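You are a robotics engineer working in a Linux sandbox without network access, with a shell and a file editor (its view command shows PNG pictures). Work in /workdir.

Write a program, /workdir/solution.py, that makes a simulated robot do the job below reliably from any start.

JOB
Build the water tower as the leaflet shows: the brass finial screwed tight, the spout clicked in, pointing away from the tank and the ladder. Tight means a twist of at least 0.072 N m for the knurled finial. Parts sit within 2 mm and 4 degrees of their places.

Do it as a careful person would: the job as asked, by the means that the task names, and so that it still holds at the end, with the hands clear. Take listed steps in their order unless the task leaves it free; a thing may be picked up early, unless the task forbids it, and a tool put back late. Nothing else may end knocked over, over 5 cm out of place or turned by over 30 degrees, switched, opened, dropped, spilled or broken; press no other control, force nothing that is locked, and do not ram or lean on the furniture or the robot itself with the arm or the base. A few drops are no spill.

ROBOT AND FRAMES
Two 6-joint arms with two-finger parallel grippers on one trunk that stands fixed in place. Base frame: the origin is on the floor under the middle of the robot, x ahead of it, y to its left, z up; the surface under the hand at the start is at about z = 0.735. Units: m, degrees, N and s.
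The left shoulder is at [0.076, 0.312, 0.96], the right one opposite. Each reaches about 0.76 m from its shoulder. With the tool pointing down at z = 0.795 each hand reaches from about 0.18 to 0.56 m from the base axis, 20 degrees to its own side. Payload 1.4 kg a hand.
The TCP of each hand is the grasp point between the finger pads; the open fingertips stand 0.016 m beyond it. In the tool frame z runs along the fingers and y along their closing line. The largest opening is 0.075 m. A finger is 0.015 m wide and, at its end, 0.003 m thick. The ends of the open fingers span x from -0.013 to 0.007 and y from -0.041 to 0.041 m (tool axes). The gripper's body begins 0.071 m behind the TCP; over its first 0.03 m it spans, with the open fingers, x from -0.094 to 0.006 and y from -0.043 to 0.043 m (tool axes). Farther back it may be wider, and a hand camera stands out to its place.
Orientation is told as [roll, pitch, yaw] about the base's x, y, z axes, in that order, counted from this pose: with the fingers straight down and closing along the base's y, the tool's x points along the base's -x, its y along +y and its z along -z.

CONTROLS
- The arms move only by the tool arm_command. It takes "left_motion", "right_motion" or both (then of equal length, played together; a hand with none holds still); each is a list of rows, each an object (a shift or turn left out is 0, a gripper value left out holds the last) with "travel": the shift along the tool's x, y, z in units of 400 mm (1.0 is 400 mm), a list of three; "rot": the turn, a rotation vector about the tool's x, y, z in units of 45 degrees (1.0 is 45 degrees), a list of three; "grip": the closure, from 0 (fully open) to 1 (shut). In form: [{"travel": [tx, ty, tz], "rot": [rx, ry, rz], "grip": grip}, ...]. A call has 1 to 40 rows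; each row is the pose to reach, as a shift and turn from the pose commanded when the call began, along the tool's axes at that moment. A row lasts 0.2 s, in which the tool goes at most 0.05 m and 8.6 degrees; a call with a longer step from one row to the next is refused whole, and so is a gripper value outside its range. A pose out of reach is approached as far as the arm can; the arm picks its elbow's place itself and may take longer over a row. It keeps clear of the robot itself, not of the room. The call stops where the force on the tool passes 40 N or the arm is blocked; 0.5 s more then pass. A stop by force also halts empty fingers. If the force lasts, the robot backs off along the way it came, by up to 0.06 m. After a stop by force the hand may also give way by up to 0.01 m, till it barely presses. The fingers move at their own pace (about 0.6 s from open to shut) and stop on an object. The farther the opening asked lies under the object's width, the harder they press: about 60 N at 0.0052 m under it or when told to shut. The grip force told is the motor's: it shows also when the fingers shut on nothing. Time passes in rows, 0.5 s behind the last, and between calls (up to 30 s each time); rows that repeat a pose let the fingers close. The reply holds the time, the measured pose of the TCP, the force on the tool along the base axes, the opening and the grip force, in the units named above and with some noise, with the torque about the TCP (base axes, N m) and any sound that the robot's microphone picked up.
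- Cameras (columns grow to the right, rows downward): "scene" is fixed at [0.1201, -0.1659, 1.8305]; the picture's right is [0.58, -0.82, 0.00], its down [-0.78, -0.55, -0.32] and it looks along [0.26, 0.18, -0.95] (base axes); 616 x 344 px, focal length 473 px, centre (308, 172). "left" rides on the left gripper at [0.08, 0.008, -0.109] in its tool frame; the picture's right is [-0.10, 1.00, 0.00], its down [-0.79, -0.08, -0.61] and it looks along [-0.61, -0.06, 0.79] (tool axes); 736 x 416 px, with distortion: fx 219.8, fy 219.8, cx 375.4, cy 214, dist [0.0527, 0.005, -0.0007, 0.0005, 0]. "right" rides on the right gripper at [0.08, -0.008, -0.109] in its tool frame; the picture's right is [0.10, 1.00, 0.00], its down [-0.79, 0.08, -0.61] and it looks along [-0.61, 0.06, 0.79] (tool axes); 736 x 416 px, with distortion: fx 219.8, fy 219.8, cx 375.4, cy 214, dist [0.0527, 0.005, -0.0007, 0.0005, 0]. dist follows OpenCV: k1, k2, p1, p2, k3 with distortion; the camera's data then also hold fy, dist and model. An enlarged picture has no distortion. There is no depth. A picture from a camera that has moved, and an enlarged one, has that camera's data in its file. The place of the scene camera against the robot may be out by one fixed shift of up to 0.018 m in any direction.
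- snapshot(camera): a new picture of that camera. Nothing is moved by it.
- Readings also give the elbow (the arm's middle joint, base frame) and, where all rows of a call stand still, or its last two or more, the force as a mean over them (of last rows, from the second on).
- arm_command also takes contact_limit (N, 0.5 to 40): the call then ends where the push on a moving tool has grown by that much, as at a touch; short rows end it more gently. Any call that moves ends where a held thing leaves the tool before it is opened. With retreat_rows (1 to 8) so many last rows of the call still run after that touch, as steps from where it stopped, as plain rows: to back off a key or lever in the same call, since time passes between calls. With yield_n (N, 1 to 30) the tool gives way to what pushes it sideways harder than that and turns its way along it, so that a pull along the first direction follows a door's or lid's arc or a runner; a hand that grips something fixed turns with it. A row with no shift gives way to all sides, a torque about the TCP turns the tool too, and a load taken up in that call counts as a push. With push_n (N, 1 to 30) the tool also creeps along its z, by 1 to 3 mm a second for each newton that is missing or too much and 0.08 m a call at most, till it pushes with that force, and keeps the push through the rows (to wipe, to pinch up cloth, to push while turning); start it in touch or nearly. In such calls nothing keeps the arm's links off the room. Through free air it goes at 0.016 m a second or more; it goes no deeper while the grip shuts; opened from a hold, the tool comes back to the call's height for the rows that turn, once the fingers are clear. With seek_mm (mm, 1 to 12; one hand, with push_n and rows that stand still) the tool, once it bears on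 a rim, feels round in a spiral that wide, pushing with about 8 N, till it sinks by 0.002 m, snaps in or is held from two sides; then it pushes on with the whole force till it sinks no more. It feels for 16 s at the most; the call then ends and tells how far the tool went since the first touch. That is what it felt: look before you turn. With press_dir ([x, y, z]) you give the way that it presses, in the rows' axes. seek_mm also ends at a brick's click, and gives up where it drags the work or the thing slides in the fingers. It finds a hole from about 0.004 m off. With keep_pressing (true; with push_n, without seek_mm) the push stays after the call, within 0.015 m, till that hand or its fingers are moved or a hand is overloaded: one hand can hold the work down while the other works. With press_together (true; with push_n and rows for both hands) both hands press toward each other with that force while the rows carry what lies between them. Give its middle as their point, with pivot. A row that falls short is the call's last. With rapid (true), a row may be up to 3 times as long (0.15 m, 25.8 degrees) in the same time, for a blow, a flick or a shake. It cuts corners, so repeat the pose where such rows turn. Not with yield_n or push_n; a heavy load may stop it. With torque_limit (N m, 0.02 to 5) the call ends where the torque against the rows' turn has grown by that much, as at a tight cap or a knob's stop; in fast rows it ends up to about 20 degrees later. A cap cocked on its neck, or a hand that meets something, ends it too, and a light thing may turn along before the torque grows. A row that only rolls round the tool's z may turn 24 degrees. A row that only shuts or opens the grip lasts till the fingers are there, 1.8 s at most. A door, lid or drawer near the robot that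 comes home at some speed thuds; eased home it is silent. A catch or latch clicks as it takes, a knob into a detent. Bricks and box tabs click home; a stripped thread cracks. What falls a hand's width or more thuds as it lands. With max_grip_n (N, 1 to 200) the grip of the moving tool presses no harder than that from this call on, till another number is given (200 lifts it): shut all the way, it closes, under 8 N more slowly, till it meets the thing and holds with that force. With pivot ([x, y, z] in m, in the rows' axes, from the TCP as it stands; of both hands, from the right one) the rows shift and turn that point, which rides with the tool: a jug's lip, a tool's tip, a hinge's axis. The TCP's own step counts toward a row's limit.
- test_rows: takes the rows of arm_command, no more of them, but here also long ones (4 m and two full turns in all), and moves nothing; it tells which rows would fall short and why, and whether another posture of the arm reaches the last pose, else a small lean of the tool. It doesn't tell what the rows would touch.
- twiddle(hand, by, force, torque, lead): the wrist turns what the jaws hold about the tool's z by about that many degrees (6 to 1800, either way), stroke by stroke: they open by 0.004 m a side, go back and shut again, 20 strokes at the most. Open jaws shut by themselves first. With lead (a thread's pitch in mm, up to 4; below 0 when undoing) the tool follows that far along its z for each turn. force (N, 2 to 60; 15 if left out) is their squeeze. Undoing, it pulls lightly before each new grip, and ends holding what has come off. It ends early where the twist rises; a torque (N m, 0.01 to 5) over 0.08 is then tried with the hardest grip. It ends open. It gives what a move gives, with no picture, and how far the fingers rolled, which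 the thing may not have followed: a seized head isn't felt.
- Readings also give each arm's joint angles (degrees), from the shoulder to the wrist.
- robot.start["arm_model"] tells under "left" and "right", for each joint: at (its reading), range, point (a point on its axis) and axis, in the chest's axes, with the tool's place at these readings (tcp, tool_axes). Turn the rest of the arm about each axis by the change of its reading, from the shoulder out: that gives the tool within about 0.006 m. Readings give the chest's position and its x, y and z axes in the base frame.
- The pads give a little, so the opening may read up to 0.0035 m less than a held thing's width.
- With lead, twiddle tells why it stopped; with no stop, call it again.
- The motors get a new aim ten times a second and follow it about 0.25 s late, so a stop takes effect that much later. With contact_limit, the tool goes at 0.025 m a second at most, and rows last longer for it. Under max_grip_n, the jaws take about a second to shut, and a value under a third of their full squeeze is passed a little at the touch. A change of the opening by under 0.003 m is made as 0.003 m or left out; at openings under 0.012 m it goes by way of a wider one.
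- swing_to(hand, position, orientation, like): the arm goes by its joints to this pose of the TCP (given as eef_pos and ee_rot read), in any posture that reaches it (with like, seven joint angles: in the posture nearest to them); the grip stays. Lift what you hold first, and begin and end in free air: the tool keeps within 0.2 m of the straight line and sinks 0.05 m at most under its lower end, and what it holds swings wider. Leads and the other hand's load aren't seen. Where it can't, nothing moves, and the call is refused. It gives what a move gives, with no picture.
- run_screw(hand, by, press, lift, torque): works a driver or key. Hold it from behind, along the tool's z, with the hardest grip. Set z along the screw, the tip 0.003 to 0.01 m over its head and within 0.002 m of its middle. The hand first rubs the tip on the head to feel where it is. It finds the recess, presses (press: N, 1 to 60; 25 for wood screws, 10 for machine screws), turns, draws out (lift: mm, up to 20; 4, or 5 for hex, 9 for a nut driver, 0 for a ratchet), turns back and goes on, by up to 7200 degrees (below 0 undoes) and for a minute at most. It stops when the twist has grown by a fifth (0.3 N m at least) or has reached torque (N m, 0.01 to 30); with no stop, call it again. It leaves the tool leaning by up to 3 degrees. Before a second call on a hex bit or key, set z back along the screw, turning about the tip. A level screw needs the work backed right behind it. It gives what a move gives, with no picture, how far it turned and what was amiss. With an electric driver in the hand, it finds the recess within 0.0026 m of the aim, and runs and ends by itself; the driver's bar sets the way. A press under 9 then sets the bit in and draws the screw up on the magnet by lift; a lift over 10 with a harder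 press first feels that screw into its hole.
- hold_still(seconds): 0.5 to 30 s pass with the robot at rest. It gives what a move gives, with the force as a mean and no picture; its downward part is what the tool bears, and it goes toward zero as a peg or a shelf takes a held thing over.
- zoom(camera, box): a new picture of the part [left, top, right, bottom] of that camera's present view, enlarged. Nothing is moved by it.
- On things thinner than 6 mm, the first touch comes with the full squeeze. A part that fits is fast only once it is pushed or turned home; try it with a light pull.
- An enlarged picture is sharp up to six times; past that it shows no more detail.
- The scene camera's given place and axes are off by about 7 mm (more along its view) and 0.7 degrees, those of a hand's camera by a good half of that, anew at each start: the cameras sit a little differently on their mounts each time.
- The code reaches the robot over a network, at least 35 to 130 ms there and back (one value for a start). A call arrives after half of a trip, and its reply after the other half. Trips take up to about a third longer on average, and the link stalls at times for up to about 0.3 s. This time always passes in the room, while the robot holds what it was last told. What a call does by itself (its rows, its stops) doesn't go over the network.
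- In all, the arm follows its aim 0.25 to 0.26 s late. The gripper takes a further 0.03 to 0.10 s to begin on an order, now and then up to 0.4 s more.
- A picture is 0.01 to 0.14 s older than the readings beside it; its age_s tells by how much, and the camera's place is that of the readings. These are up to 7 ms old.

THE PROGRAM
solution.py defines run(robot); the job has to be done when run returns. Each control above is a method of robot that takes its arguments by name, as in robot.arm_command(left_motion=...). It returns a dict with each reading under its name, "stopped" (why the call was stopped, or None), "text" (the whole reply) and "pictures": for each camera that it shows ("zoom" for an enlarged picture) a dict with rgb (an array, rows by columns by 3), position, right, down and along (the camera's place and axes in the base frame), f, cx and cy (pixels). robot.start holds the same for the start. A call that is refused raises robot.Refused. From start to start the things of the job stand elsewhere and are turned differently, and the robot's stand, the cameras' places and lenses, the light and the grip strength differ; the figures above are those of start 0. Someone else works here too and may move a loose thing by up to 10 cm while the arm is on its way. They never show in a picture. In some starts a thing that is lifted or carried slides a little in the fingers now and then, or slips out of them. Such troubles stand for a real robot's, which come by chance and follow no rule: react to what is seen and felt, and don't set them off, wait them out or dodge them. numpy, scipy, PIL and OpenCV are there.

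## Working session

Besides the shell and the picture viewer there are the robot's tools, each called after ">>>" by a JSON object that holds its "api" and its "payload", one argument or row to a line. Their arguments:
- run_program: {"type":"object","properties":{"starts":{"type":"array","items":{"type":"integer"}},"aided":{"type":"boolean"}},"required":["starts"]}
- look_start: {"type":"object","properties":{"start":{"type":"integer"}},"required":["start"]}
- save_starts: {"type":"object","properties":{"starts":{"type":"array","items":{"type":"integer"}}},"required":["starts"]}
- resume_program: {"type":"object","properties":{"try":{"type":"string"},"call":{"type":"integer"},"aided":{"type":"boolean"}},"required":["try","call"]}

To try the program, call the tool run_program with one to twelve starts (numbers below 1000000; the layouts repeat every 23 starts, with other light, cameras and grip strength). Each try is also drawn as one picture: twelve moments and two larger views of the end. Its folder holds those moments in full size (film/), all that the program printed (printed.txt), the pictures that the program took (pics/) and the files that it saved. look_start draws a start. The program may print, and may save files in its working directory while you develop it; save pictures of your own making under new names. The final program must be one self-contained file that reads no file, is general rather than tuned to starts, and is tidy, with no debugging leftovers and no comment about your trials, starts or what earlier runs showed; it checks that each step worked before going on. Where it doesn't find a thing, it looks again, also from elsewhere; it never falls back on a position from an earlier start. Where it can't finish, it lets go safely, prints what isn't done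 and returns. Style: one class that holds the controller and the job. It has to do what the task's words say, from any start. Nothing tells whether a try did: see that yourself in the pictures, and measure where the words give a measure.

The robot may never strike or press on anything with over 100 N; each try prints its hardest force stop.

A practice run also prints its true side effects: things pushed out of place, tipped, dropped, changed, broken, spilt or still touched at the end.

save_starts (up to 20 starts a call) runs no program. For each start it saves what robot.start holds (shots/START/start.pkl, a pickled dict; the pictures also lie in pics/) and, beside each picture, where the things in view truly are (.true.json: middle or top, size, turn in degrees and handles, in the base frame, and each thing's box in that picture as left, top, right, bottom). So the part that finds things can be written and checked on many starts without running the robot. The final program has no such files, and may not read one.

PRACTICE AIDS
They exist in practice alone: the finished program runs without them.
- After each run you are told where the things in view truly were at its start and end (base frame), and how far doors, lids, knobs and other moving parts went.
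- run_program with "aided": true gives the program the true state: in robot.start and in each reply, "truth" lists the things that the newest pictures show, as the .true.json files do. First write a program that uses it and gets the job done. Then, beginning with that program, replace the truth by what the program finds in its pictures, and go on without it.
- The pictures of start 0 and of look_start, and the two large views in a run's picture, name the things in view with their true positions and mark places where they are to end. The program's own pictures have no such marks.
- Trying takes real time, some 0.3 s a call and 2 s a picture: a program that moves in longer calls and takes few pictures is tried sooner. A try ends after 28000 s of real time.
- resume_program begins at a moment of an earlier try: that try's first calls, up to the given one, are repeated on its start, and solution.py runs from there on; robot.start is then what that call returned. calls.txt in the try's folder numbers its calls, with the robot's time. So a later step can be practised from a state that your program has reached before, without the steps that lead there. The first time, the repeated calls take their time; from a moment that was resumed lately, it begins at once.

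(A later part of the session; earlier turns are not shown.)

```bash
cd /workdir && ls && diff -r src src_bak9 | head -200 && cat drv.py
```

```text
__pycache__
am.json
build.py
built_036.py
cal0.pkl
cal1.pkl
cover.pkl
debug.py
dev.py
drv.py
e1.py
e2.py
e3.py
e4.py
e5.py
exp1.py
exp2.py
exp3.py
exp4.py
eyes0.pkl
h0.txt
h1.txt
lib0.py
mont.py
o1.txt
o2.txt
off_a.txt
off_b.txt
offline.py
pics
resume
resume.pkl
runs
shots
solution.py
src
src_bak1
src_bak2
src_bak3
src_bak4
src_bak5
src_bak6
src_bak7
src_bak8
src_bak9
start0
sub.py
t1.py
t10.py
t11.py
t12.py
t13.py
t14.py
t15.py
t16.py
t17.py
t2.py
t20.py
t21.py
t22.py
t23.py
t24.py
t25.py
t26.py
t3.py
t30.py
t31.py
t32.py
t33.py
t34.py
t35.py
t36.py
t37.py
t38.py
t39.py
t4.py
t40.py
t41.py
t42.py
t43.py
t44.py
t45.py
t46.py
t47.py
t48.py
t49.py
t5.py
t50.py
t51.py
t6.py
t60.py
t7.py
t8.py
t9.py
tiers0.pkl
tiers1.pkl
view
x_fin.py
diff -r src/e_models.py src_bak9/e_models.py
13c13
<     plate = [(x, side * y, z) for x in (-96, 6.2) for y in (2, 24) for z in (-72, -53)]
---
>     plate = [(x, side * y, z) for x in (-90, 6.2) for y in (2, 24) for z in (-72, -62)]
diff -r src/h2_look.py src_bak9/h2_look.py
88,90d87
<         if part.kind.name == "ladder" and guess[2, 2] > 0.9 and len(views) == 1:
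<             # Seen face on, the near and far edges of the thin rails merge, which would skew the ladder's turn.
<             cov = block_diag(cov[:5, :5], (0.2 * DEG) ** 2)
diff -r src/h4_handle.py src_bak9/h4_handle.py
243,251d242
<     def press_in(self, hand, rim):
<         """Presses a square foot straight down on its socket and, if it stays on the rim, urges it to all sides."""
<         def stages(*pairs):
<             return [(shift(z=height * MM) @ rim, -press * EZ) for height, press in pairs]
<         self.bear(hand, stages((2, 0), (0, 1), (-0.7, 4), (-1, 8), (-4, 4)))
<         if self.held_pose(hand)[2, 3] > rim[2, 3] - 3 * MM:
<             circle = [(shift(z=-1 * MM) @ rim, np.r_[polar(3, t), -6]) for t in np.linspace(0, 2 * np.pi, 7)]
<             self.bear(hand, circle + stages((-1.5, 8), (-4, 4)), 2.5 * MM)
< 
253,257c244,247
<         """Works a square foot into its socket, by turns straight down and by one corner after another."""
<         rim, threaded = shift(z=mouth - target[2, 3]) @ target, on_rod(target)
<         corners = itertools.cycle(list(self.leans(hand, target, 1.2))[::-1] if threaded
<                                   else list(self.leans(hand, target, 4.0)))
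<         for attempt in range(12):
---
>         """Works a square foot into its socket, by one corner after another."""
>         rim = shift(z=mouth - target[2, 3]) @ target
>         corners = list(self.leans(hand, target, 1.2))[::-1] if on_rod(target) else list(self.leans(hand, target, 4.0))
>         for corner, lean in (corners + corners[:2]) * 2:
260,264c250
<             if threaded or (attempt > 2 and attempt % 2):
<                 self.slide_in(hand, rim, *next(corners), 1.0 if threaded else 2.4)
<             else:
<                 stray = self.rng.normal(0, (0.7 * MM, 0.7 * MM, 0, 0, 0, 1.5 * DEG))
<                 self.press_in(hand, nudge(rim, stray * (attempt > 1)))
---
>             self.slide_in(hand, rim, corner, lean, 1.0 if on_rod(target) else 2.4)
diff -r src/h5_nudge.py src_bak9/h5_nudge.py
148c148
<         free = ("ladder",) if self.named("deck").fitted else ("leg", "shaft")
---
>         free = ("ladder",) if self.named("deck").fitted else ("leg",)
import sys; sys.path.insert(0,'/workdir')
from debug import *
def run(robot): drive(robot)
```

```bash
cd /workdir && cat debug.py && cat src/h4_handle.py && cat src/h6_job.py
```

```text
from dev import *
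import dev, traceback
from offline import desc, true_pose
LOG=[]
class Tap:
    "records the robot's calls"
    def __init__(s,robot): s.r=robot; s.start=robot.start; s.Refused=robot.Refused; s.n=0; s.last=robot.start; s.pics=0
    def __getattr__(s,name):
        def call(**kw):
            r=getattr(s.r,name)(**kw); s.n+=1
            if name in('snapshot','zoom'): s.pics+=1
            else: s.last=r
            if r.get('truth'): s.truth=r['truth']
            for l in r['text'].split('\n'):
                if any(w in l.lower() for w in('sound','click','thud','crack','hear','out of reach')): print('   SOUND',s.n,l[:200])
            return r
        return call
_fit=dev.fit
CUR=SimpleNamespace(b=None,k=0,f=None)
def say(*a):
    CUR.f.write(f'[{CUR.b.robot.n}] '+' '.join(str(x) for x in a)+'\n'); CUR.f.flush()
def tapfit(views,things,centre,cov,blockers=(),*a,**kw):
    f=_fit(views,things,centre,cov,blockers,*a,**kw)
    if CUR.b is not None:
        who=[fr.name for fr in traceback.extract_stack()[:-1] if fr.name!='fit_part' and not fr.name.startswith('<')][-1]
        say('  fit',who,f'{f.share:.2f}/{f.count}',(f.step/U6).round(1),'sd',(np.sqrt(np.diag(f.cov))/U6).round(1))
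        if who not in('look','identify') or (who=='look')==(f.share<0.65):
          for v,e in views:
            im=draw(v,e,[(b,f.motion@p) for b,p in things],blockers)
            cv2.putText(im,f'{f.share:.2f}',(3,34),0,0.5,(0,255,255),1)
            CUR.k+=1; cv2.imwrite(f'fits/{CUR.b.robot.n:04d}_{CUR.k:03d}_{who}.jpg',im,[1,88])
    return f
dev.fit=tapfit
def ps(T): return f"({T[0,3]*1000:.1f},{T[1,3]*1000:.1f},{T[2,3]*1000:.1f};t{angle(T[:3,2],EZ):.1f},y{heading(T[:3,0]):.1f})"
class Dbg(TowerBuilder):
    def __init__(s,robot):
        os.makedirs('fits',exist_ok=True); os.makedirs('states',exist_ok=True); CUR.f=open('log.txt','w')
        if 'arm_model' in robot.start and robot.start['clock']==0:
            super().__init__(Tap(robot))
        else:
            s.__dict__.update(min((pickle.load(open(f,'rb')) for f in glob.glob('/workdir/resume/*.pkl')),key=lambda d:sum(np.linalg.norm(h.read[:3,3]-robot.start[n+'_eef_pos']) for n,h in d['hands'].items()))); s.robot=Tap(robot); s.robot.n=s.calls
            for p in s.parts:
                p.kind=KINDS[p.kind]
            s.__dict__.setdefault('clicked',False); s.troubles=(RuntimeError,ValueError,cv2.error,robot.Refused); s.berth=max(s.__dict__.get('berth',0),0.145); s.setbacks=0; s.story=[]
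            for k,v in dict(alarmed=False,poorest=0.45,base=np.eye(4)).items(): s.__dict__.setdefault(k,v)
            for p in s.parts: p.__dict__.setdefault('moves',0)
            for p in s.parts: p.__dict__.setdefault('last_pose',None)
            for h in s.hands.values(): h.__dict__.setdefault('sure',True)
        CUR.b=s
    def take_readings(s,reply):
        super().take_readings(reply)
        for n,h in s.hands.items(): h.force=np.array(reply[n+'_wrist_force']); h.torque=np.array(reply[n+'_wrist_torque'])
    def save(s,tag):
        d={k:v for k,v in s.__dict__.items() if k not in('robot','troubles')}; d['calls']=s.robot.n
        for p in s.parts: p.kind=p.kind.name
        pickle.dump(d,open(f'states/{s.robot.n:04d}_{tag}.pkl','wb'))
        for p in s.parts: p.kind=KINDS[p.kind]
    def play(s,hand,aims,**kw):
        who=[fr.name for fr in traceback.extract_stack()[:-1] if fr.name not in('glide','play') and not fr.name.startswith('<')][-1]
        try: return super().play(hand,aims,**kw)
        finally:
            LOG.append((hand.name,backward(hand.links,hand.aim[None])[0],hand.q,hand.force,hand.torque))
            say(who,hand.name[0],f'n{len(aims)} lag',(gap(hand.aim,hand.read)/U6).round(1),'F',hand.force,f'w{hand.width*1000:.1f}',('part '+ps(s.held_pose(hand))) if hand.part else 'tcp '+str((s.tool(hand)[:3,3]/MM).round(1)))
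    def plan(s,part,relays=False):
        t=time.time(); r=super().plan(part,relays)
        if r is None: say('PLAN none',part.kind.name)
        elif not relays: say('PLAN',part.kind.name,r[0].name,'put' if r[0].part else 'take',desc(r[2]),ps(r[1].pose),f'w{r[3]*1000:.0f} {time.time()-t:.1f}s')
        return r
    def report(s,tag):
        print(tag,'calls',s.robot.n,'pics',s.robot.pics,'clock',s.robot.last['clock'],'O',(-s.stand[:3,3]).round(3))
        print(' '.join(f'{p.kind.name}'+('*' if p.fitted else '')+('?' if p.pose is None else ps(p.pose)) for p in s.parts))
    def advance(s,part):
        s.save(part.kind.name); s.moves=getattr(s,'moves',0)+1
        try: super().advance(part)
        except s.troubles as e:
            say('SETBACK',part.kind.name,e,[f.name for f in traceback.extract_tb(e.__traceback__)][1:]); print(f'[{s.robot.n}]',part.kind.name,end=' ')
            s.setbacks=getattr(s,'setbacks',0)+1
            if s.setbacks>LIMIT[0]: raise KeyError('too many setbacks: '+str(e))
            raise
    def slide_in(s,*a,**k): s.tries=getattr(s,'tries',0)+1; return super().slide_in(*a,**k)
    def press_in(s,*a,**k): s.tries=getattr(s,'tries',0)+1; return super().press_in(*a,**k)
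    def install(s,part):
        s.tries=s.moves=0; n=s.robot.n
        try: super().install(part)
        finally: s.__dict__.setdefault('story',[]).append(f'{part.kind.name}:{s.moves}m/{s.tries}t@{s.robot.n}')
    def jiggle(s,hand):
        r=super().jiggle(hand); say('JIGGLE',r); return r
    def move_base(s,frame): say('BASE',ps(frame)); super().move_base(frame)
    def shove(s,a,b,*k): say('SHOVE',(a/MM).round(1),(b/MM).round(1)); return super().shove(a,b,*k)
    def dislodge(s,part): say('DISLODGE',ps(part.pose)); super().dislodge(part)
    def stroke(s,hand,tools,squeeze):
        r=super().stroke(hand,tools,squeeze); say('STROKE',f'z{s.named("finial").pose[2,3]/MM:.2f}',len(tools),squeeze,r); return r
LIMIT=[5]
def drive(robot,cls=None,upto=11):
    b=(cls or Dbg)(robot)
    try:
        if not hasattr(b,'calls'): b.survey()
        b.assemble()
        b.save('built')
        b.clear_hands()
    except Exception: traceback.print_exc(limit=-3,file=sys.stdout)
    b.save('end'); print(*getattr(b,'story',[])); b.report('end')
    # ------------------------------------------------------------ taking and putting

    @staticmethod
    def around(part, frame, *more):
        """Points that a close picture of the part at this pose should take in."""
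        corners = carry(frame, part.kind.box.corners)
        return np.vstack([corners + 8 * MM * way for way in STAR] + list(more))

    @staticmethod
    def beneath(part, frame):
        """Points round what the part stands on at this pose."""
        return carry(frame, part.kind.box.corners * (1.5, 1.5, 0)) - 22 * MM * EZ

    def find_again(self, hand, part):
        """Finds a part that is not where it was expected, first from where the hand is."""
        part.last_pose, part.pose = part.pose, None
        (view, eye), = self.look(hand)
        self.identify(hand, part, view, eye)
        self.find(part)

    def find(self, part):
        self.search([part], 20)
        if part.pose is None:
            raise RuntimeError(f"the {part.kind.name} is not to be seen")
        self.judge(part)

    def judge(self, part):
        """Notes whether the part is seated; the finial and the spout are judged by the twist and the click instead."""
        error = gap(part.pose, least_spun(part.kind, self.seat_of(part), part.pose))
        seated = np.linalg.norm(error[:3]) < 1.8 * MM and np.linalg.norm(error[3:]) < 3 * DEG
        part.fitted = seated and part.kind.name not in ("finial", "spout")

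    def trim(self, hand, tool, within):
        """Corrects the aim until the tool itself, which trails it, is at this pose or proves to be held back."""
        for gain in (0.9, 0.7, 0.6, 0.6):
            error = gap(self.tool(hand), tool)
            if np.linalg.norm(error[:3] * (1, 1, 0.7)) < within and np.linalg.norm(error[3:]) < 0.8 * DEG:
                break
            self.glide(hand, [nudge(self.aimed(hand), gain * error)], 3 * MM)
            if np.linalg.norm(gap(self.tool(hand), self.aimed(hand))[:3] * (1, 1, 0.7)) > 5.5 * MM:
                self.glide(hand, [self.tool(hand)])
                break

    def approach(self, hand, part, tool, width):
        """The opening that passes the part and its neighbours best, and how far off the fingers are clear of it."""
        own, others = carry(part.pose, part.kind.skin), self.obstacles(hand, part)[0]
        way = [backed_off(tool, distance) for distance in np.linspace(0, HOVER, 4)]

        def risk(opening):
            solid = hand_solid(opening)
            return sum(np.exp(-min(point_clearance(solid, t, points) for t in way) / (2 * MM))
                       for points in (own, others))

        hover = HOVER
        while (hover < 75 * MM and point_clearance(hand_solid(0), backed_off(tool, hover), own) < 10 * MM
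               and joint_room(hand.links, self.joints(hand, backed_off(tool, hover + 10 * MM)))[0] > 3):
            hover += 10 * MM
        return min((opening_for(width + extra * MM) for extra in (0, 4, 8, 13)), key=risk), hover

    def pick(self, hand, part, station, tool, width):
        """Takes the part; gives up, to plan anew, if it proves to be elsewhere."""
        grasp, planned = inv(part.pose) @ tool, part.pose
        self.park(self.other(hand))
        opening, hover = self.approach(hand, part, tool, width)
        self.ready_jaws(hand, opening)
        self.go(hand, backed_off(tool, hover))
        guess, doubt = at_rest(part.kind, part.pose)
        if not self.refit(part, self.look(hand, self.around(part, part.pose))[-1:], doubt, guess):
            return self.find_again(hand, part)
        moved_by = gap(planned, part.pose)
        if np.linalg.norm(moved_by[:3]) > 4 * MM or np.linalg.norm(moved_by[3:]) > 5 * DEG:
            return
        tool = part.pose @ grasp
        self.trim(hand, backed_off(tool, hover - 4 * MM), 2 * MM)
        self.glide(hand, [backed_off(tool, 15 * MM)], 7 * MM)
        self.glide(hand, [shift(z=1 * MM) @ tool], 4 * MM)
        views = self.look(hand, self.around(part, part.pose), wide=False)
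        if not self.refit(part, views, spread((0.8, 0.8, 0.4), (0.3, 0.3, 1.5))):
            self.glide(hand, [backed_off(tool, hover)])
            return self.find_again(hand, part)
        self.trim(hand, part.pose @ grasp, 0.9 * MM)
        tool = self.tool(hand)
        self.set_jaws(hand, 0.0)
        if not width - 3.5 * MM < hand.width < width + 2 * MM:
            self.set_jaws(hand, opening)
            self.glide(hand, [backed_off(tool, hover)])
            return self.find_again(hand, part)
        # The pads square and centre the part; only its place along them depends on where the tool came to rest.
        hand.part, hand.span = part, width
        hand.hold = nudge(inv(grasp), gap(inv(grasp), inv(tool) @ part.pose) * (1, 0, 1, 0, 1, 0))
        if not self.started(part):
            raised = shift(z=station.rise) @ self.aimed(hand)
            self.glide(hand, [raised], 4 * MM)
            self.check_hold(hand, self.look(hand, self.around(part, self.held_pose(hand)), wide=False)[-1])
            self.glide(hand, [backed_off(raised, standoff(station))])

    def slides(self, hand):
        """The held part's middle, and the five ways in which it can move in the fingers, as steps per mm or degree."""
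        part_kind, tool, frame = hand.part.kind, self.tool(hand), self.held_pose(hand)
        middle, closing, none = carry(frame, part_kind.body.middle), tool[:3, 1], np.zeros(3)
        across = unit(np.cross(closing, middle - (tool @ hand.mount)[:3, 3]))
        limb = frame @ ROUND_LIMBS.get((part_kind.name, round(hand.span / MM, 1)), np.zeros((4, 4)))
        shifts = [np.r_[way, none] * MM for way in (across, closing, np.cross(across, closing))]
        turns = [np.r_[none, closing], np.r_[np.cross(limb[:3, 3] - middle, limb[:3, 2]), limb[:3, 2]]]
        return middle, np.array(shifts + [turn * DEG for turn in turns]).T

    def check_hold(self, hand, view):
        """Sees in the hand's own picture whether the part has slid in the fingers; gives the doubt that is left."""
        part, frame, (middle, slides) = hand.part, self.held_pose(hand), self.slides(hand)
        share, amounts = -1.0, np.zeros(5)
        for sizes, tries in SLIDES:
            if share < 0.88:
                ways = slides * sizes
                found = fit([view], [(part.kind.body, frame)], middle, ways @ ways.T + spread(0.2, 0.3),
                            self.blockers([part]) + FIXTURES, 320, tries)
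                if found.share > share + 0.1 and found.count >= 15:
                    share, amounts = found.share, sizes * np.linalg.lstsq(ways, found.step, rcond=None)[0]
        ways = slides * (1.5, 0.35, 1.5, 3, 5)
        if share > 0.55:
            hand.hold = inv(self.tool(hand)) @ motion(middle, slides @ amounts) @ frame
            ways = slides * np.hypot((0.4, 0.35, 1, 1.8, 3), amounts * (0, 0, 1, 1, 0))
        return ways @ ways.T + spread(0.05, 0.02)

    def watch(self, worker, frames, at_tower):
        """Posts the free hand's camera beside the work, where the arms leave room for it."""
        hand = self.other(worker)
        if hand.width < WIDEST - 4 * MM:
            self.ready_jaws(hand, WIDEST)
        for end in itertools.islice(self.posts(worker, frames), 0, 15, 3):
            way = self.route(hand, end)
            if way:
                self.travel(hand, way)
                self.look(hand)
                if at_tower:
                    self.register(hand, BASE.corners, at_tower)
                if hand.sure:
                    return
        self.park(hand)

    def measure(self, hand, target, at_tower):
        """Measures the held part against its target with the hand's own camera and the one that watches."""
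        part, watcher = hand.part, self.other(hand)
        focus = self.around(part, self.held_pose(hand), self.beneath(part, target))
        view, hand_doubt = self.register(hand, focus, at_tower)
        hand_doubt = block_diag(hand_doubt[:3, :3], np.zeros((3, 3)))
        doubt = hand_doubt + self.check_hold(hand, view)
        if not watcher.parked:
            view, _ = self.register(watcher, focus, at_tower)
            frame = self.held_pose(hand)
            middle = carry(frame, part.kind.body.middle)
            # The part's size in the picture says too little of its distance to be trusted.
            depth = np.r_[unit(middle - view[1][:3, 3]), 0, 0, 0] * 2.5 * MM
            total = doubt + np.outer(depth, depth)
            found = fit([view], [(part.kind.body, frame)], middle, total, self.blockers([part]) + FIXTURES, 320, 6)
            if found.share > 0.5 and found.count > 20:
                pull = np.linalg.solve(total, found.step)
                hand.drift = motion(middle, hand_doubt @ pull) @ hand.drift
                hand.hold = inv(self.tool(hand)) @ motion(middle, doubt @ pull) @ frame

    def steer(self, hand, target, at_tower):
< truncated lines 263-274 >
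...down, or up, at this height, and tells how far above that it stays."""
        aim = self.aimed(hand)
        self.glide(hand, [shift(z=height - (aim @ hand.hold)[2, 3]) @ aim], step)
        return self.held_pose(hand)[2, 3] - height

    def has_sunk(self, hand, mouth):
        """Whether the held part's foot, aimed well below the mouth, has gone through it and not slid in the fingers."""
        part, hold, height = hand.part, hand.hold, self.held_pose(hand)[2, 3]
        if height > mouth - 3 * MM:
            return False
        self.glide(hand, [self.tool(hand)])
        tool = self.tool(hand)
        self.check_hold(hand, (self.picture(hand, self.around(part, tool @ hold)), tool @ hand.mount))
        return height + (tool @ (hand.hold - hold))[2, 3] < mouth - 3 * MM

    def bear(self, hand, path, step=1.2 * MM):
        """Moves the held part through (pose, force) pairs, aiming past each as far as the joints give to that force."""
        frames, forces = (np.array(column, float) for column in zip(*path))
        q = self.joints(hand, frames @ inv(hand.hold))
        tools, points, axes = forward(hand.links, q)
        levers = np.cross(axes, (tools @ hand.hold)[:, None, :3, 3] - points)
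        self.glide(hand, self.tools(hand, q + np.einsum("njk,nk->nj", levers, forces) / STIFFNESS), step)

    def jiggle(self, hand):
        """Rubs the held part to and fro, bearing lightly on what has stopped it; tells whether it has then dropped."""
        height, aim = self.held_pose(hand)[2, 3], self.aimed(hand)
        aim = shift(z=height - 4.5 * MM - (aim @ hand.hold)[2, 3]) @ aim
        petals = [polar(2.2 * MM * np.sin(2 * t), t) for t in np.linspace(0, 2 * np.pi, 25)]
        self.glide(hand, [shift(*aside) @ aim for aside in petals])
        return self.held_pose(hand)[2, 3] < height - 2 * MM

    def slide_down(self, hand, target, height):
        """Threads the held part down the rod in short stages, easing it where it catches; gives the target as spun."""
        level = min((ROD_TOP + 6) * MM, self.held_pose(hand)[2, 3] + 3 * MM)
        for attempt in range(7):
            self.lower(hand, level, 3 * MM)
            aside = self.rng.normal(0, 0.7 * MM, 2) * (attempt > 2)
            self.steer(hand, shift(*aside, level - target[2, 3]) @ target, True)
            target = least_spun(hand.part.kind, target, self.held_pose(hand))
            while level > height:
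                stage, before = (4.5 if level > (ROD_TOP - 20) * MM else 9) * MM, self.held_pose(hand)[2, 3]
                level = max(level - stage, height)
                short = self.lower(hand, level, 3 * MM)
                caught = short > 3.5 * MM and before - self.held_pose(hand)[2, 3] < 0.45 * stage
                if caught and not self.jiggle(hand):
                    break
            else:
                return target
            level = self.held_pose(hand)[2, 3] + 7 * MM
        raise RuntimeError(f"the {hand.part.kind.name} does not slide down the rod")

    def leans(self, hand, target, most):
        """The foot's four corners, nearest to the wrist first, each with how far the part can lean toward it."""
        corners = carry(pose(target[:3, :3]), list(itertools.product((1, -1), (1, -1), (0,))))
        stem = [moved(p, hand.hold) for p in hand.part.kind.body.pieces if p.corners[:, 2].min() > 11 * MM]
        solid, obstacles, options = hand_solid(hand.width, stem), self.obstacles(hand), most * np.array([1, 0.75, 0.5])
        for corner in corners[np.argsort(corners @ self.tool(hand)[:3, 2])]:
            q = self.joints(hand, [tipped(target, corner, lean, 0.5, 4) @ inv(hand.hold) for lean in options])
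            fine = [lean for lean, end in zip(options, q) if joint_room(hand.links, end[None])[0] > 1
                    and next(self.clearances(hand, solid, end[None], obstacles)) > 0]
            yield corner, fine[0] if fine else 0.35 * most

    def slide_in(self, hand, rim, corner, lean, back, push=0.6, side=2.5, press=3.2):
        """Leans a square foot, slides its lowest corner into that corner of the socket, and rights it."""
        down = -press * EZ
        self.bear(hand, [(tipped(rim, corner, lean, -back, 3), 0 * EZ), (tipped(rim, corner, lean, -back, 0), down),
                         (tipped(rim, corner, lean, -back / 2, 0), down + side * corner),
                         (tipped(rim, corner, lean, push, -0.7), down + side * corner),
                         (tipped(rim, corner, lean / 2, push / 2, -2), down + side / 2 * corner),
                         (tipped(rim, corner, 0, 0, -4), down)])

    def press_in(self, hand, rim):
        """Presses a square foot straight down on its socket and, if it stays on the rim, urges it to all sides."""
        def stages(*pairs):
            return [(shift(z=height * MM) @ rim, -press * EZ) for height, press in pairs]
        self.bear(hand, stages((2, 0), (0, 1), (-0.7, 4), (-1, 8), (-4, 4)))
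        if self.held_pose(hand)[2, 3] > rim[2, 3] - 3 * MM:
            circle = [(shift(z=-1 * MM) @ rim, np.r_[polar(3, t), -6]) for t in np.linspace(0, 2 * np.pi, 7)]
            self.bear(hand, circle + stages((-1.5, 8), (-4, 4)), 2.5 * MM)

    def plug_in(self, hand, target, mouth, at_tower):
        """Works a square foot into its socket, by turns straight down and by one corner after another."""
        rim, threaded = shift(z=mouth - target[2, 3]) @ target, on_rod(target)
        corners = itertools.cycle(list(self.leans(hand, target, 1.2))[::-1] if threaded
                                  else list(self.leans(hand, target, 4.0)))
        for attempt in range(12):
            self.lower(hand, mouth + 5 * MM, 4 * MM)
            self.steer(hand, shift(z=5 * MM) @ rim, at_tower)
            if threaded or (attempt > 2 and attempt % 2):
                self.slide_in(hand, rim, *next(corners), 1.0 if threaded else 2.4)
            else:
                stray = self.rng.normal(0, (0.7 * MM, 0.7 * MM, 0, 0, 0, 1.5 * DEG))
                self.press_in(hand, nudge(rim, stray * (attempt > 1)))
            if self.snapped(hand.part) or self.has_sunk(hand, mouth):
                return
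        raise RuntimeError(f"the {hand.part.kind.name} does not go into its socket")

    def onto_pins(self, hand, target, mouth):
        """Lowers the deck over the legs' pins, stirring it where it bears on them."""
        rim = shift(z=mouth - target[2, 3]) @ target
        for radius, twist in ((0, 0), (1, 1.5), (1.5, 3), (2, 4)):
            self.lower(hand, mouth + 5 * MM, 4 * MM)
            self.steer(hand, shift(z=5 * MM) @ rim, True)
            stir = [shift(*polar(radius * MM, t), -3.5 * MM) @ rim @ spin(EZ, twist * np.sin(2 * t))
                    for t in np.linspace(0, 2 * np.pi, 13) if radius]
            path = [shift(z=-3 * MM) @ rim] + stir + [shift(z=-8 * MM) @ rim]
            self.glide(hand, [frame @ inv(hand.hold) for frame in path], 1.2 * MM)
            if self.has_sunk(hand, mouth):
                return
        raise RuntimeError("the deck does not go onto the legs")

    def enter(self, hand, station, target):
        """Brings the held part through each mouth on the way to its place; gives the pose that it is to be left in."""
        name = hand.part.kind.name
        if name == "finial":
            return self.start_thread(hand)
        if on_rod(target):
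            next_stop = station.mouths[1] if len(station.mouths) > 1 else target[2, 3]
            target = self.slide_down(hand, target, next_stop + 5 * MM)
        if name == "deck":
            self.onto_pins(hand, target, station.mouths[-1])
        elif name not in ("tank", "roof"):
            self.plug_in(hand, target, station.mouths[-1], station.seat)
        if name == "spout" and station.seat:
            self.click_home(hand, target)
        return target

    def put(self, hand, part, station, tool):
        """Carries the held part to the station and sets it down; gives up, to plan anew, if it has slid on the way."""
        target, hold = tool @ hand.hold, hand.hold
        self.go(hand, backed_off(shift(z=station.rise) @ tool, standoff(station)))
        self.check_hold(hand, self.look(hand, self.around(part, self.held_pose(hand)))[-1])
        slid, self.clicked = gap(hold, hand.hold), False
        if np.linalg.norm(slid[:3]) < 4 * MM and np.linalg.norm(slid[3:]) < 5 * DEG:
            self.set_down(hand, part, station, target)

    def put_back(self, hand):
        self.put(hand, hand.part, self.stations(hand.part, False)[1], hand.part.pose @ inv(hand.hold))

    def set_down(self, hand, part, station, target):
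        """Works the held part into its place at the station, lets go and looks at it."""
        if len(station.mouths):
            self.watch(hand, [shift(z=station.mouths[0] + 3 * MM - target[2, 3]) @ target, target], station.seat)
        if not self.started(part):
            self.glide(hand, [shift(z=station.rise) @ target @ inv(hand.hold)])
        if len(station.mouths):
            target = self.enter(hand, station, target)
        else:
            self.lower(hand, target[2, 3] + 4 * MM, 4 * MM)
            self.steer(hand, shift(z=3 * MM) @ target, False)
        self.lower(hand, target[2, 3] - 1.5 * MM)
        self.release(hand, target)
        if not part.fitted:
            self.inspect(hand, part, station.seat)

    def release(self, hand, frame):
        hand.part.fitted = self.snapped(hand.part)
        hand.part.pose, hand.part, tool = frame, None, self.tool(hand)
        self.set_jaws(hand, opening_for(hand.span))
        self.glide(hand, [backed_off(tool, 15 * MM)], 5 * MM)
        self.glide(hand, [backed_off(tool, HOVER)])

    def inspect(self, hand, part, at_tower):
        """Sees where the part has come to rest, and whether that is its seat."""
        focus = self.around(part, part.pose, self.beneath(part, part.pose))
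        views = [self.register(h, focus, at_tower)[0] for h in self.hands.values() if not h.parked]
        choices = [views] + [[view] for view in views if len(views) > 1]
        if any(self.refit(part, some, spread((1.5, 1.5, 3), (2, 2, 3))) for some in choices):
            self.judge(part)
        else:
            self.find_again(hand, part)
    # ------------------------------------------------------------ the job

    def next_part(self):
        """The first part that is not seated, or one of its kind that is in hand already."""
        missing = [part for part in self.parts if not part.fitted]
        in_hand = [part for part in missing if part.kind is missing[0].kind and self.holder(part)]
        return next(iter(in_hand + missing), None)

    def advance(self, part):
        """Makes the next move that brings the part nearer to its seat."""
        hand = next((hand for hand in self.hands.values() if hand.part), None)
        if self.alarmed and not (hand and self.started(hand.part)):
            self.review()
        elif hand and hand.part is not part:
            self.put_back(hand)
        elif part.pose is None:
            self.find(part)
        elif hand and self.started(part):
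            target = least_spun(part.kind, self.seat_of(part), self.held_pose(hand))
            self.set_down(hand, part, self.stations(part, False)[0], target)
        elif part.kind.name == "finial" and self.started(part):
            self.screw(part)
        else:
            step = self.plan(part)
            if step and hand:
                self.put(hand, part, *step[1:3])
            elif step:
                self.pick(step[0], part, *step[1:])
            elif hand:
                self.put_back(hand)
            else:
                self.dislodge(part)

    def recover(self, again):
        """After a setback, eases the hands off the work and finds out where the part is."""
        for hand in self.hands.values():
            part = hand.part
            if part and self.snapped(part):
                self.release(hand, self.seat_of(part))
            elif part and hand.width < hand.span - min(4 * MM, 0.7 * hand.span):
                part.pose, hand.part = self.held_pose(hand), None
                self.set_jaws(hand, opening_for(hand.span))
                self.glide(hand, [backed_off(self.tool(hand), 20 * MM)])
                self.find_again(hand, part)
            elif part and again and self.started(part) and self.held_pose(hand)[2, 3] < part.mouths[0] - 3 * MM:
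                self.release(hand, self.held_pose(hand))
                self.inspect(hand, part, True)
            elif part:
                self.glide(hand, [shift(z=(3 if self.started(part) else 12) * MM) @ self.tool(hand)], 4 * MM)
            elif hand.grip == 1:
                self.set_jaws(hand, opening_for(hand.span))
                self.glide(hand, [backed_off(self.tool(hand), HOVER)], 5 * MM)

    def attempt(self, action, *args):
        """Carries out an action, and tells whether it went through without a setback."""
        try:
            action(*args)
        except self.troubles as trouble:
            print(f"Setback: {trouble}")
            return False
        return True

    def install(self, part):
        """Works on the part, through regrasps and new beginnings, until it is seated or an earlier one needs care."""
        setbacks = 0
        while self.next_part() is part:
            part.moves += 1
            if part.moves > 40:
                raise RuntimeError(f"the {part.kind.name} could not be fitted")
            setbacks = 0 if self.attempt(self.advance, part) else setbacks + 1
            if setbacks:
                self.attempt(self.recover, setbacks > 1)

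    def let_go(self, hand):
        """Leaves a held part in its seat if it has got that far, else back where it was taken from."""
        if not self.started(hand.part):
            tool = hand.part.pose @ inv(hand.hold)
            self.go(hand, backed_off(shift(z=16 * MM) @ tool, 35 * MM))
            self.glide(hand, [shift(z=16 * MM) @ tool, tool], 4 * MM)
        self.release(hand, self.held_pose(hand))

    def clear_hands(self):
        """Brings both hands back to rest, empty."""
        for hand in list(self.hands.values()) * 2:
            if not hand.part or self.attempt(self.let_go, hand):
                self.attempt(self.park, hand)

    def assemble(self):
        """Installs the parts in the leaflet's order, looking the tower over before the deck goes on and at the end."""
        while self.next_part():
            self.install(self.next_part())
            if not self.next_part() or self.next_part() is self.named("deck"):
                self.attempt(self.review)

    def build(self):
        if any(self.attempt(self.survey) for _ in range(3)):
            self.attempt(self.assemble)
        self.clear_hands()
        missing = [part.kind.name for part in self.parts if not part.fitted]
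        print("Not done: " + ", ".join(missing) if missing else "The water tower is built.")


def run(robot):
    TowerBuilder(robot).build()
```

```bash
cd /workdir && cat build.py && wc -l src/*.py && ls resume && rm -f resume/* && cp drv.py solution.py
```

```text
import glob,os
def source():
    out=''
    for f in sorted(glob.glob('/workdir/src/*.py')):
        t=open(f).read().strip('\n')+'\n'
        out+=('' if not out else '\n' if t.startswith(' ') or '00_head' in last else '\n\n')+t; last=f
    return out
if __name__=='__main__': open('/workdir/solution.py','w').write(source())
    12 src/00_head.py
   103 src/a_geom.py
   148 src/b_shape.py
   197 src/c_vision.py
   128 src/d_arm.py
    66 src/e_models.py
   244 src/f_plan.py
   192 src/g_find.py
   295 src/h1_motion.py
   151 src/h2_look.py
    97 src/h3_plan.py
   342 src/h4_handle.py
   106 src/h5_fasten.py
   156 src/h5_nudge.py
   104 src/h6_job.py
  2341 total
0131_leg.pkl
0171_leg.pkl
0313_leg.pkl
0367_leg.pkl
0778_ladder.pkl
```

>>> {"api": "run_program", "payload": {
  "starts": [43,50,26,48]
}}

```text
start 43: the program ran to its end; ended at 1389 s after 779 calls; force stops 0; side effects: none; picture: runs/050_start43/film.png
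truly, at the start (base frame, m): boarded pipe shaft middle [0.257, 0.005, 0.775], turned -76.0 degrees; timber leg middle [0.44, 0.17, 0.778], turned -90.0 degrees; timber leg middle [0.44, 0.125, 0.778], turned -90.0 degrees; timber leg middle [0.44, 0.08, 0.778], turned -90.0 degrees; timber leg middle [0.44, 0.035, 0.778], turned -90.0 degrees; plank deck middle [0.303, -0.449, 0.751], turned 103.0 degrees; stave tank middle [0.433, -0.305, 0.769], turned 161.0 degrees; conical roof middle [0.408, -0.446, 0.754], turned 138.0 degrees; ladder middle [0.36, 0.18, 0.79], turned -90.0 degrees; knurled finial middle [0.504, -0.454, 0.751], turned -101.0 degrees; filler spout middle [0.283, 0.04, 0.75], turned -2.0 degrees; tower base middle [0.415, -0.12, 0.822], turned -90.0 degrees; blue project board middle [0.51, -0.12, 0.742], turned -90.0 degrees; water tower leaflet middle [0.667, -0.12, 0.877], turned -90.0 degrees; blue plug middle [0.52, 0.574, 0.741], turned 180.0 degrees; blue lead middle [0.54, 0.421, 0.737]
truly, at the end (base frame, m): boarded pipe shaft middle [0.415, -0.12, 0.783], turned 180.0 degrees; timber leg middle [0.394, -0.143, 0.786], turned 180.0 degrees; timber leg middle [0.395, -0.097, 0.786], turned -91.0 degrees; timber leg middle [0.437, -0.144, 0.786], turned -1.0 degrees; timber leg middle [0.437, -0.097, 0.786], turned 180.0 degrees; plank deck middle [0.416, -0.12, 0.821], turned -92.0 degrees; stave tank middle [0.416, -0.121, 0.848], turned 145.0 degrees; conical roof middle [0.416, -0.12, 0.883], turned 135.0 degrees; ladder middle [0.415, -0.18, 0.798], turned -90.0 degrees; knurled finial middle [0.416, -0.12, 0.905], turned -171.0 degrees; filler spout middle [0.417, -0.062, 0.84], turned -91.0 degrees; blue plug middle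 [0.52, 0.574, 0.741], turned 180.0 degrees; blue lead middle [0.54, 0.421, 0.737]; green club t-shirt middle [0.383, -0.78, 0.765], its own corners (two of the hem, then the upper outer ends) [[0.306, -0.759, 0.737], [0.372, -0.809, 0.74], [0.371, -0.866, 0.736], [0.328, -0.691, 0.736]], the middle of its top edge [0.482, -0.805, 0.744], 18% lying open; blue plug middle [0.56, 0.574, 0.741], turned -180.0 degrees; yellow plug middle [0.52, 0.686, 0.741], turned -180.0 degrees
   SOUND 769 heard: snap
shaft:2m/1t@110 leg:2m/1t@153 leg:2m/1t@195 leg:2m/1t@233 leg:2m/1t@280 deck:3m/0t@355 tank:2m/0t@404 roof:2m/0t@443 finial:3m/0t@609 ladder:2m/2t@655 spout:6m/2t@774
end calls 779 pics 243 clock 1388.6 O [ 0.405 -0.12   0.744]
shaft*(-0.1,-0.0,7.6;t0.1,y-89.4) leg*(20.7,23.1,8.0;t0.0,y-90.2) leg*(21.0,-23.2,8.0;t0.3,y89.3) leg*(-20.7,22.8,8.0;t0.1,y-0.4) leg*(-20.7,-22.7,8.0;t0.1,y-90.2) deck*(0.1,0.4,70.0;t0.1,y-0.4) tank*(0.7,0.1,79.0;t0.5,y-15.2) roof*(0.0,-0.8,128.9;t0.1,y0.1) finial*(-0.0,-0.0,148.1;t0.0,y0.0) ladder*(0.0,-59.4,8.1;t0.2,y-0.5) spout*(0.5,43.4,73.0;t0.1,y-0.4)

start 50: the program ran to its end; ended at 1362 s after 784 calls; force stops 0; side effects: none; picture: runs/050_start50/film.png
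truly, at the start (base frame, m): boarded pipe shaft middle [0.458, 0.188, 0.775], turned -54.0 degrees; timber leg middle [0.49, 0.17, 0.778], turned -90.0 degrees; timber leg middle [0.49, 0.125, 0.778], turned -90.0 degrees; timber leg middle [0.49, 0.08, 0.778], turned -90.0 degrees; timber leg middle [0.49, 0.035, 0.778], turned -90.0 degrees; plank deck middle [0.39, -0.31, 0.751], turned -90.0 degrees; stave tank middle [0.33, -0.459, 0.769], turned -76.0 degrees; conical roof middle [0.528, -0.485, 0.754], turned 83.0 degrees; ladder middle [0.41, 0.18, 0.79], turned -90.0 degrees; knurled finial middle [0.331, -0.362, 0.751], turned -119.0 degrees; filler spout middle [0.364, -0.048, 0.75], turned 43.0 degrees; tower base middle [0.465, -0.12, 0.822], turned -90.0 degrees; blue project board middle [0.56, -0.12, 0.742], turned -90.0 degrees; blue lead middle [0.59, 0.421, 0.737]
truly, at the end (base frame, m): boarded pipe shaft middle [0.466, -0.12, 0.783], turned 0.0 degrees; timber leg middle [0.445, -0.142, 0.786], turned 0.0 degrees; timber leg middle [0.446, -0.096, 0.786], turned -90.0 degrees; timber leg middle [0.487, -0.143, 0.786], turned 0.0 degrees; timber leg middle [0.488, -0.097, 0.786], turned -180.0 degrees; plank deck middle [0.467, -0.119, 0.821], turned -92.0 degrees; stave tank middle [0.466, -0.119, 0.848], turned -79.0 degrees; conical roof middle [0.466, -0.119, 0.883], turned 123.0 degrees; ladder middle [0.466, -0.178, 0.798], turned -91.0 degrees; knurled finial middle [0.466, -0.119, 0.905], turned 152.0 degrees; filler spout middle [0.468, -0.061, 0.84], turned -92.0 degrees; blue lead middle [0.59, 0.421, 0.737]; green club t-shirt middle [0.434, -0.78, 0.765], its own corners (two of the hem, then the upper outer ends) [[0.356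, -0.759, 0.737], [0.423, -0.809, 0.74], [0.421, -0.866, 0.736], [0.379, -0.691, 0.736]], the middle of its top edge [0.532, -0.805, 0.744], 18% lying open
   SOUND 774 heard: snap
shaft:2m/1t@116 leg:2m/1t@163 leg:2m/1t@205 leg:2m/1t@246 leg:2m/1t@289 deck:2m/0t@352 tank:3m/0t@403 roof:2m/0t@455 finial:3m/0t@623 ladder:2m/1t@655 spout:6m/2t@779
end calls 784 pics 244 clock 1361.5 O [ 0.477 -0.114  0.744]
shaft*(0.2,-0.1,7.5;t0.0,y90.3) leg*(20.8,23.0,8.0;t0.1,y-89.8) leg*(21.0,-23.2,8.0;t0.1,y89.1) leg*(-20.8,22.7,8.0;t0.5,y0.3) leg*(-21.0,-23.1,8.0;t0.1,y90.0) deck*(0.6,0.6,69.8;t0.0,y0.0) tank*(0.4,0.3,78.9;t0.6,y0.1) roof*(-0.4,0.1,128.8;t0.2,y45.2) finial*(0.0,0.0,147.9;t0.0,y-0.0) ladder*(0.1,-58.8,8.1;t0.1,y-0.2) spout*(0.6,43.6,72.8;t0.0,y0.0)

start 26: the program ran to its end; ended at 1504 s after 906 calls; force stops 0; side effects: none; picture: runs/050_start26/film.png
truly, at the start (base frame, m): boarded pipe shaft middle [0.353, 0.251, 0.775], turned 65.0 degrees; timber leg middle [0.54, 0.27, 0.778], turned -90.0 degrees; timber leg middle [0.54, 0.225, 0.778], turned -90.0 degrees; timber leg middle [0.54, 0.18, 0.778], turned -90.0 degrees; timber leg middle [0.54, 0.135, 0.778], turned -90.0 degrees; plank deck middle [0.426, -0.171, 0.751], turned 38.0 degrees; stave tank middle [0.4, -0.287, 0.769], turned -9.0 degrees; conical roof middle [0.587, -0.295, 0.754], turned -105.0 degrees; ladder middle [0.46, 0.28, 0.79], turned -90.0 degrees; knurled finial middle [0.497, -0.279, 0.751], turned -115.0 degrees; filler spout middle [0.37, 0.155, 0.75], turned 156.0 degrees; green club t-shirt middle [0.484, -0.68, 0.765], its own corners (two of the hem, then the upper outer ends) [[0.406, -0.659, 0.737], [0.472, -0.709, 0.74], [0.471,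 -0.766, 0.736], [0.429, -0.591, 0.736]], the middle of its top edge [0.582, -0.705, 0.744], 18% lying open; tower base middle [0.515, -0.02, 0.822], turned -90.0 degrees
truly, at the end (base frame, m): boarded pipe shaft middle [0.516, -0.02, 0.783], turned -1.0 degrees; timber leg middle [0.494, -0.042, 0.786], turned 0.0 degrees; timber leg middle [0.495, 0.004, 0.786], turned -91.0 degrees; timber leg middle [0.536, -0.043, 0.786], turned -1.0 degrees; timber leg middle [0.537, 0.003, 0.786], turned 179.0 degrees; plank deck middle [0.516, -0.019, 0.821], turned -92.0 degrees; stave tank middle [0.515, -0.02, 0.848], turned -41.0 degrees; conical roof middle [0.515, -0.02, 0.883], turned -58.0 degrees; ladder middle [0.516, -0.078, 0.798], turned -91.0 degrees; knurled finial middle [0.516, -0.019, 0.905], turned 164.0 degrees; filler spout middle [0.517, 0.039, 0.84], turned -91.0 degrees; green club t-shirt middle [0.484, -0.68, 0.765], its own corners (two of the hem, then the upper outer ends) [[0.406, -0.659, 0.737], [0.472, -0.709, 0.74], [0.471, -0.766, 0.736], [0.429, -0.591, 0.736]], the middle of its top edge [0.582, -0.705, 0.744], 18% lying open
   SOUND 896 heard: snap
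shaft:2m/1t@151 leg:2m/1t@195 leg:4m/2t@276 leg:2m/1t@316 leg:2m/1t@356 deck:4m/0t@467 tank:3m/0t@529 roof:2m/0t@570 finial:4m/0t@769 ladder:2m/1t@814 spout:4m/2t@901
end calls 906 pics 286 clock 1503.6 O [0.513 0.006 0.744]
shaft*(-0.1,-0.0,7.6;t0.0,y0.4) leg*(21.1,23.1,8.0;t0.0,y-89.8) leg*(20.8,-22.6,8.0;t0.2,y89.8) leg*(-20.8,23.2,8.0;t0.2,y-0.2) leg*(-20.8,-22.8,8.0;t0.1,y90.3) deck*(0.5,0.2,69.9;t0.1,y-0.1) tank*(-0.7,-0.6,78.9;t0.5,y-29.8) roof*(-1.0,-0.0,128.9;t0.1,y45.0) finial*(0.0,0.0,148.4;t0.0,y-0.0) ladder*(0.4,-59.0,8.2;t0.3,y-0.4) spout*(0.5,43.2,72.9;t0.1,y-0.1)

start 48: the program ran to its end; ended at 1708 s after 1011 calls; force stops 0; side effects: none; picture: runs/050_start48/film.png
truly, at the start (base frame, m): boarded pipe shaft middle [0.38, -0.02, 0.775], turned -45.0 degrees; timber leg middle [0.54, 0.17, 0.778], turned -90.0 degrees; timber leg middle [0.54, 0.125, 0.778], turned -90.0 degrees; timber leg middle [0.54, 0.08, 0.778], turned -90.0 degrees; timber leg middle [0.54, 0.035, 0.778], turned -90.0 degrees; plank deck middle [0.417, -0.286, 0.751], turned 88.0 degrees; stave tank middle [0.506, -0.426, 0.769], turned 150.0 degrees; conical roof middle [0.607, -0.4, 0.754], turned 136.0 degrees; ladder middle [0.46, 0.18, 0.79], turned -90.0 degrees; knurled finial middle [0.623, -0.314, 0.751], turned 103.0 degrees; filler spout middle [0.627, -0.017, 0.75], turned -109.0 degrees; tower base middle [0.515, -0.12, 0.822], turned -90.0 degrees; blue project board middle [0.61, -0.12, 0.742], turned -90.0 degrees; blue lead middle [0.64, 0.421, 0.737]; water tower leaflet middle [0.767, -0.12, 0.877], turned -90.0 degrees; blue plug middle [0.62, 0.574, 0.741], turned 180.0 degrees
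truly, at the end (base frame, m): boarded pipe shaft middle [0.516, -0.12, 0.783], turned -89.0 degrees; timber leg middle [0.495, -0.144, 0.786], turned 1.0 degrees; timber leg middle [0.495, -0.097, 0.786], turned -89.0 degrees; timber leg middle [0.537, -0.143, 0.786], turned 1.0 degrees; timber leg middle [0.537, -0.097, 0.786], turned -179.0 degrees; plank deck middle [0.516, -0.121, 0.821], turned -90.0 degrees; stave tank middle [0.516, -0.121, 0.848], turned -146.0 degrees; conical roof middle [0.516, -0.121, 0.883], turned -163.0 degrees; ladder middle [0.516, -0.179, 0.798], turned -90.0 degrees; knurled finial middle [0.516, -0.12, 0.905], turned -161.0 degrees; filler spout middle [0.516, -0.063, 0.84], turned -90.0 degrees
   SOUND 1001 heard: snap
shaft:2m/1t@118 leg:2m/3t@199 leg:2m/1t@235 leg:2m/1t@273 leg:2m/1t@323 deck:2m/0t@384 tank:2m/0t@451 roof:2m/0t@497 finial:3m/0t@682 ladder:2m/10t@852 spout:6m/5t@1006
end calls 1011 pics 300 clock 1707.5 O [ 0.513 -0.114  0.744]
shaft*(-0.2,0.2,7.6;t0.0,y0.3) leg*(21.1,22.7,8.0;t0.0,y-90.2) leg*(21.0,-22.7,8.0;t0.0,y90.3) leg*(-20.6,23.0,8.0;t0.1,y-1.6) leg*(-20.7,-23.2,8.0;t0.0,y89.8) deck*(-0.2,0.5,69.9;t0.0,y0.1) tank*(-0.9,-0.3,78.9;t0.4,y60.1) roof*(-0.1,-0.1,128.9;t0.3,y45.2) finial*(-0.0,0.0,148.2;t0.0,y-0.0) ladder*(-0.1,-58.9,8.1;t0.2,y0.1) spout*(-0.3,43.5,72.9;t0.0,y0.1)
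```

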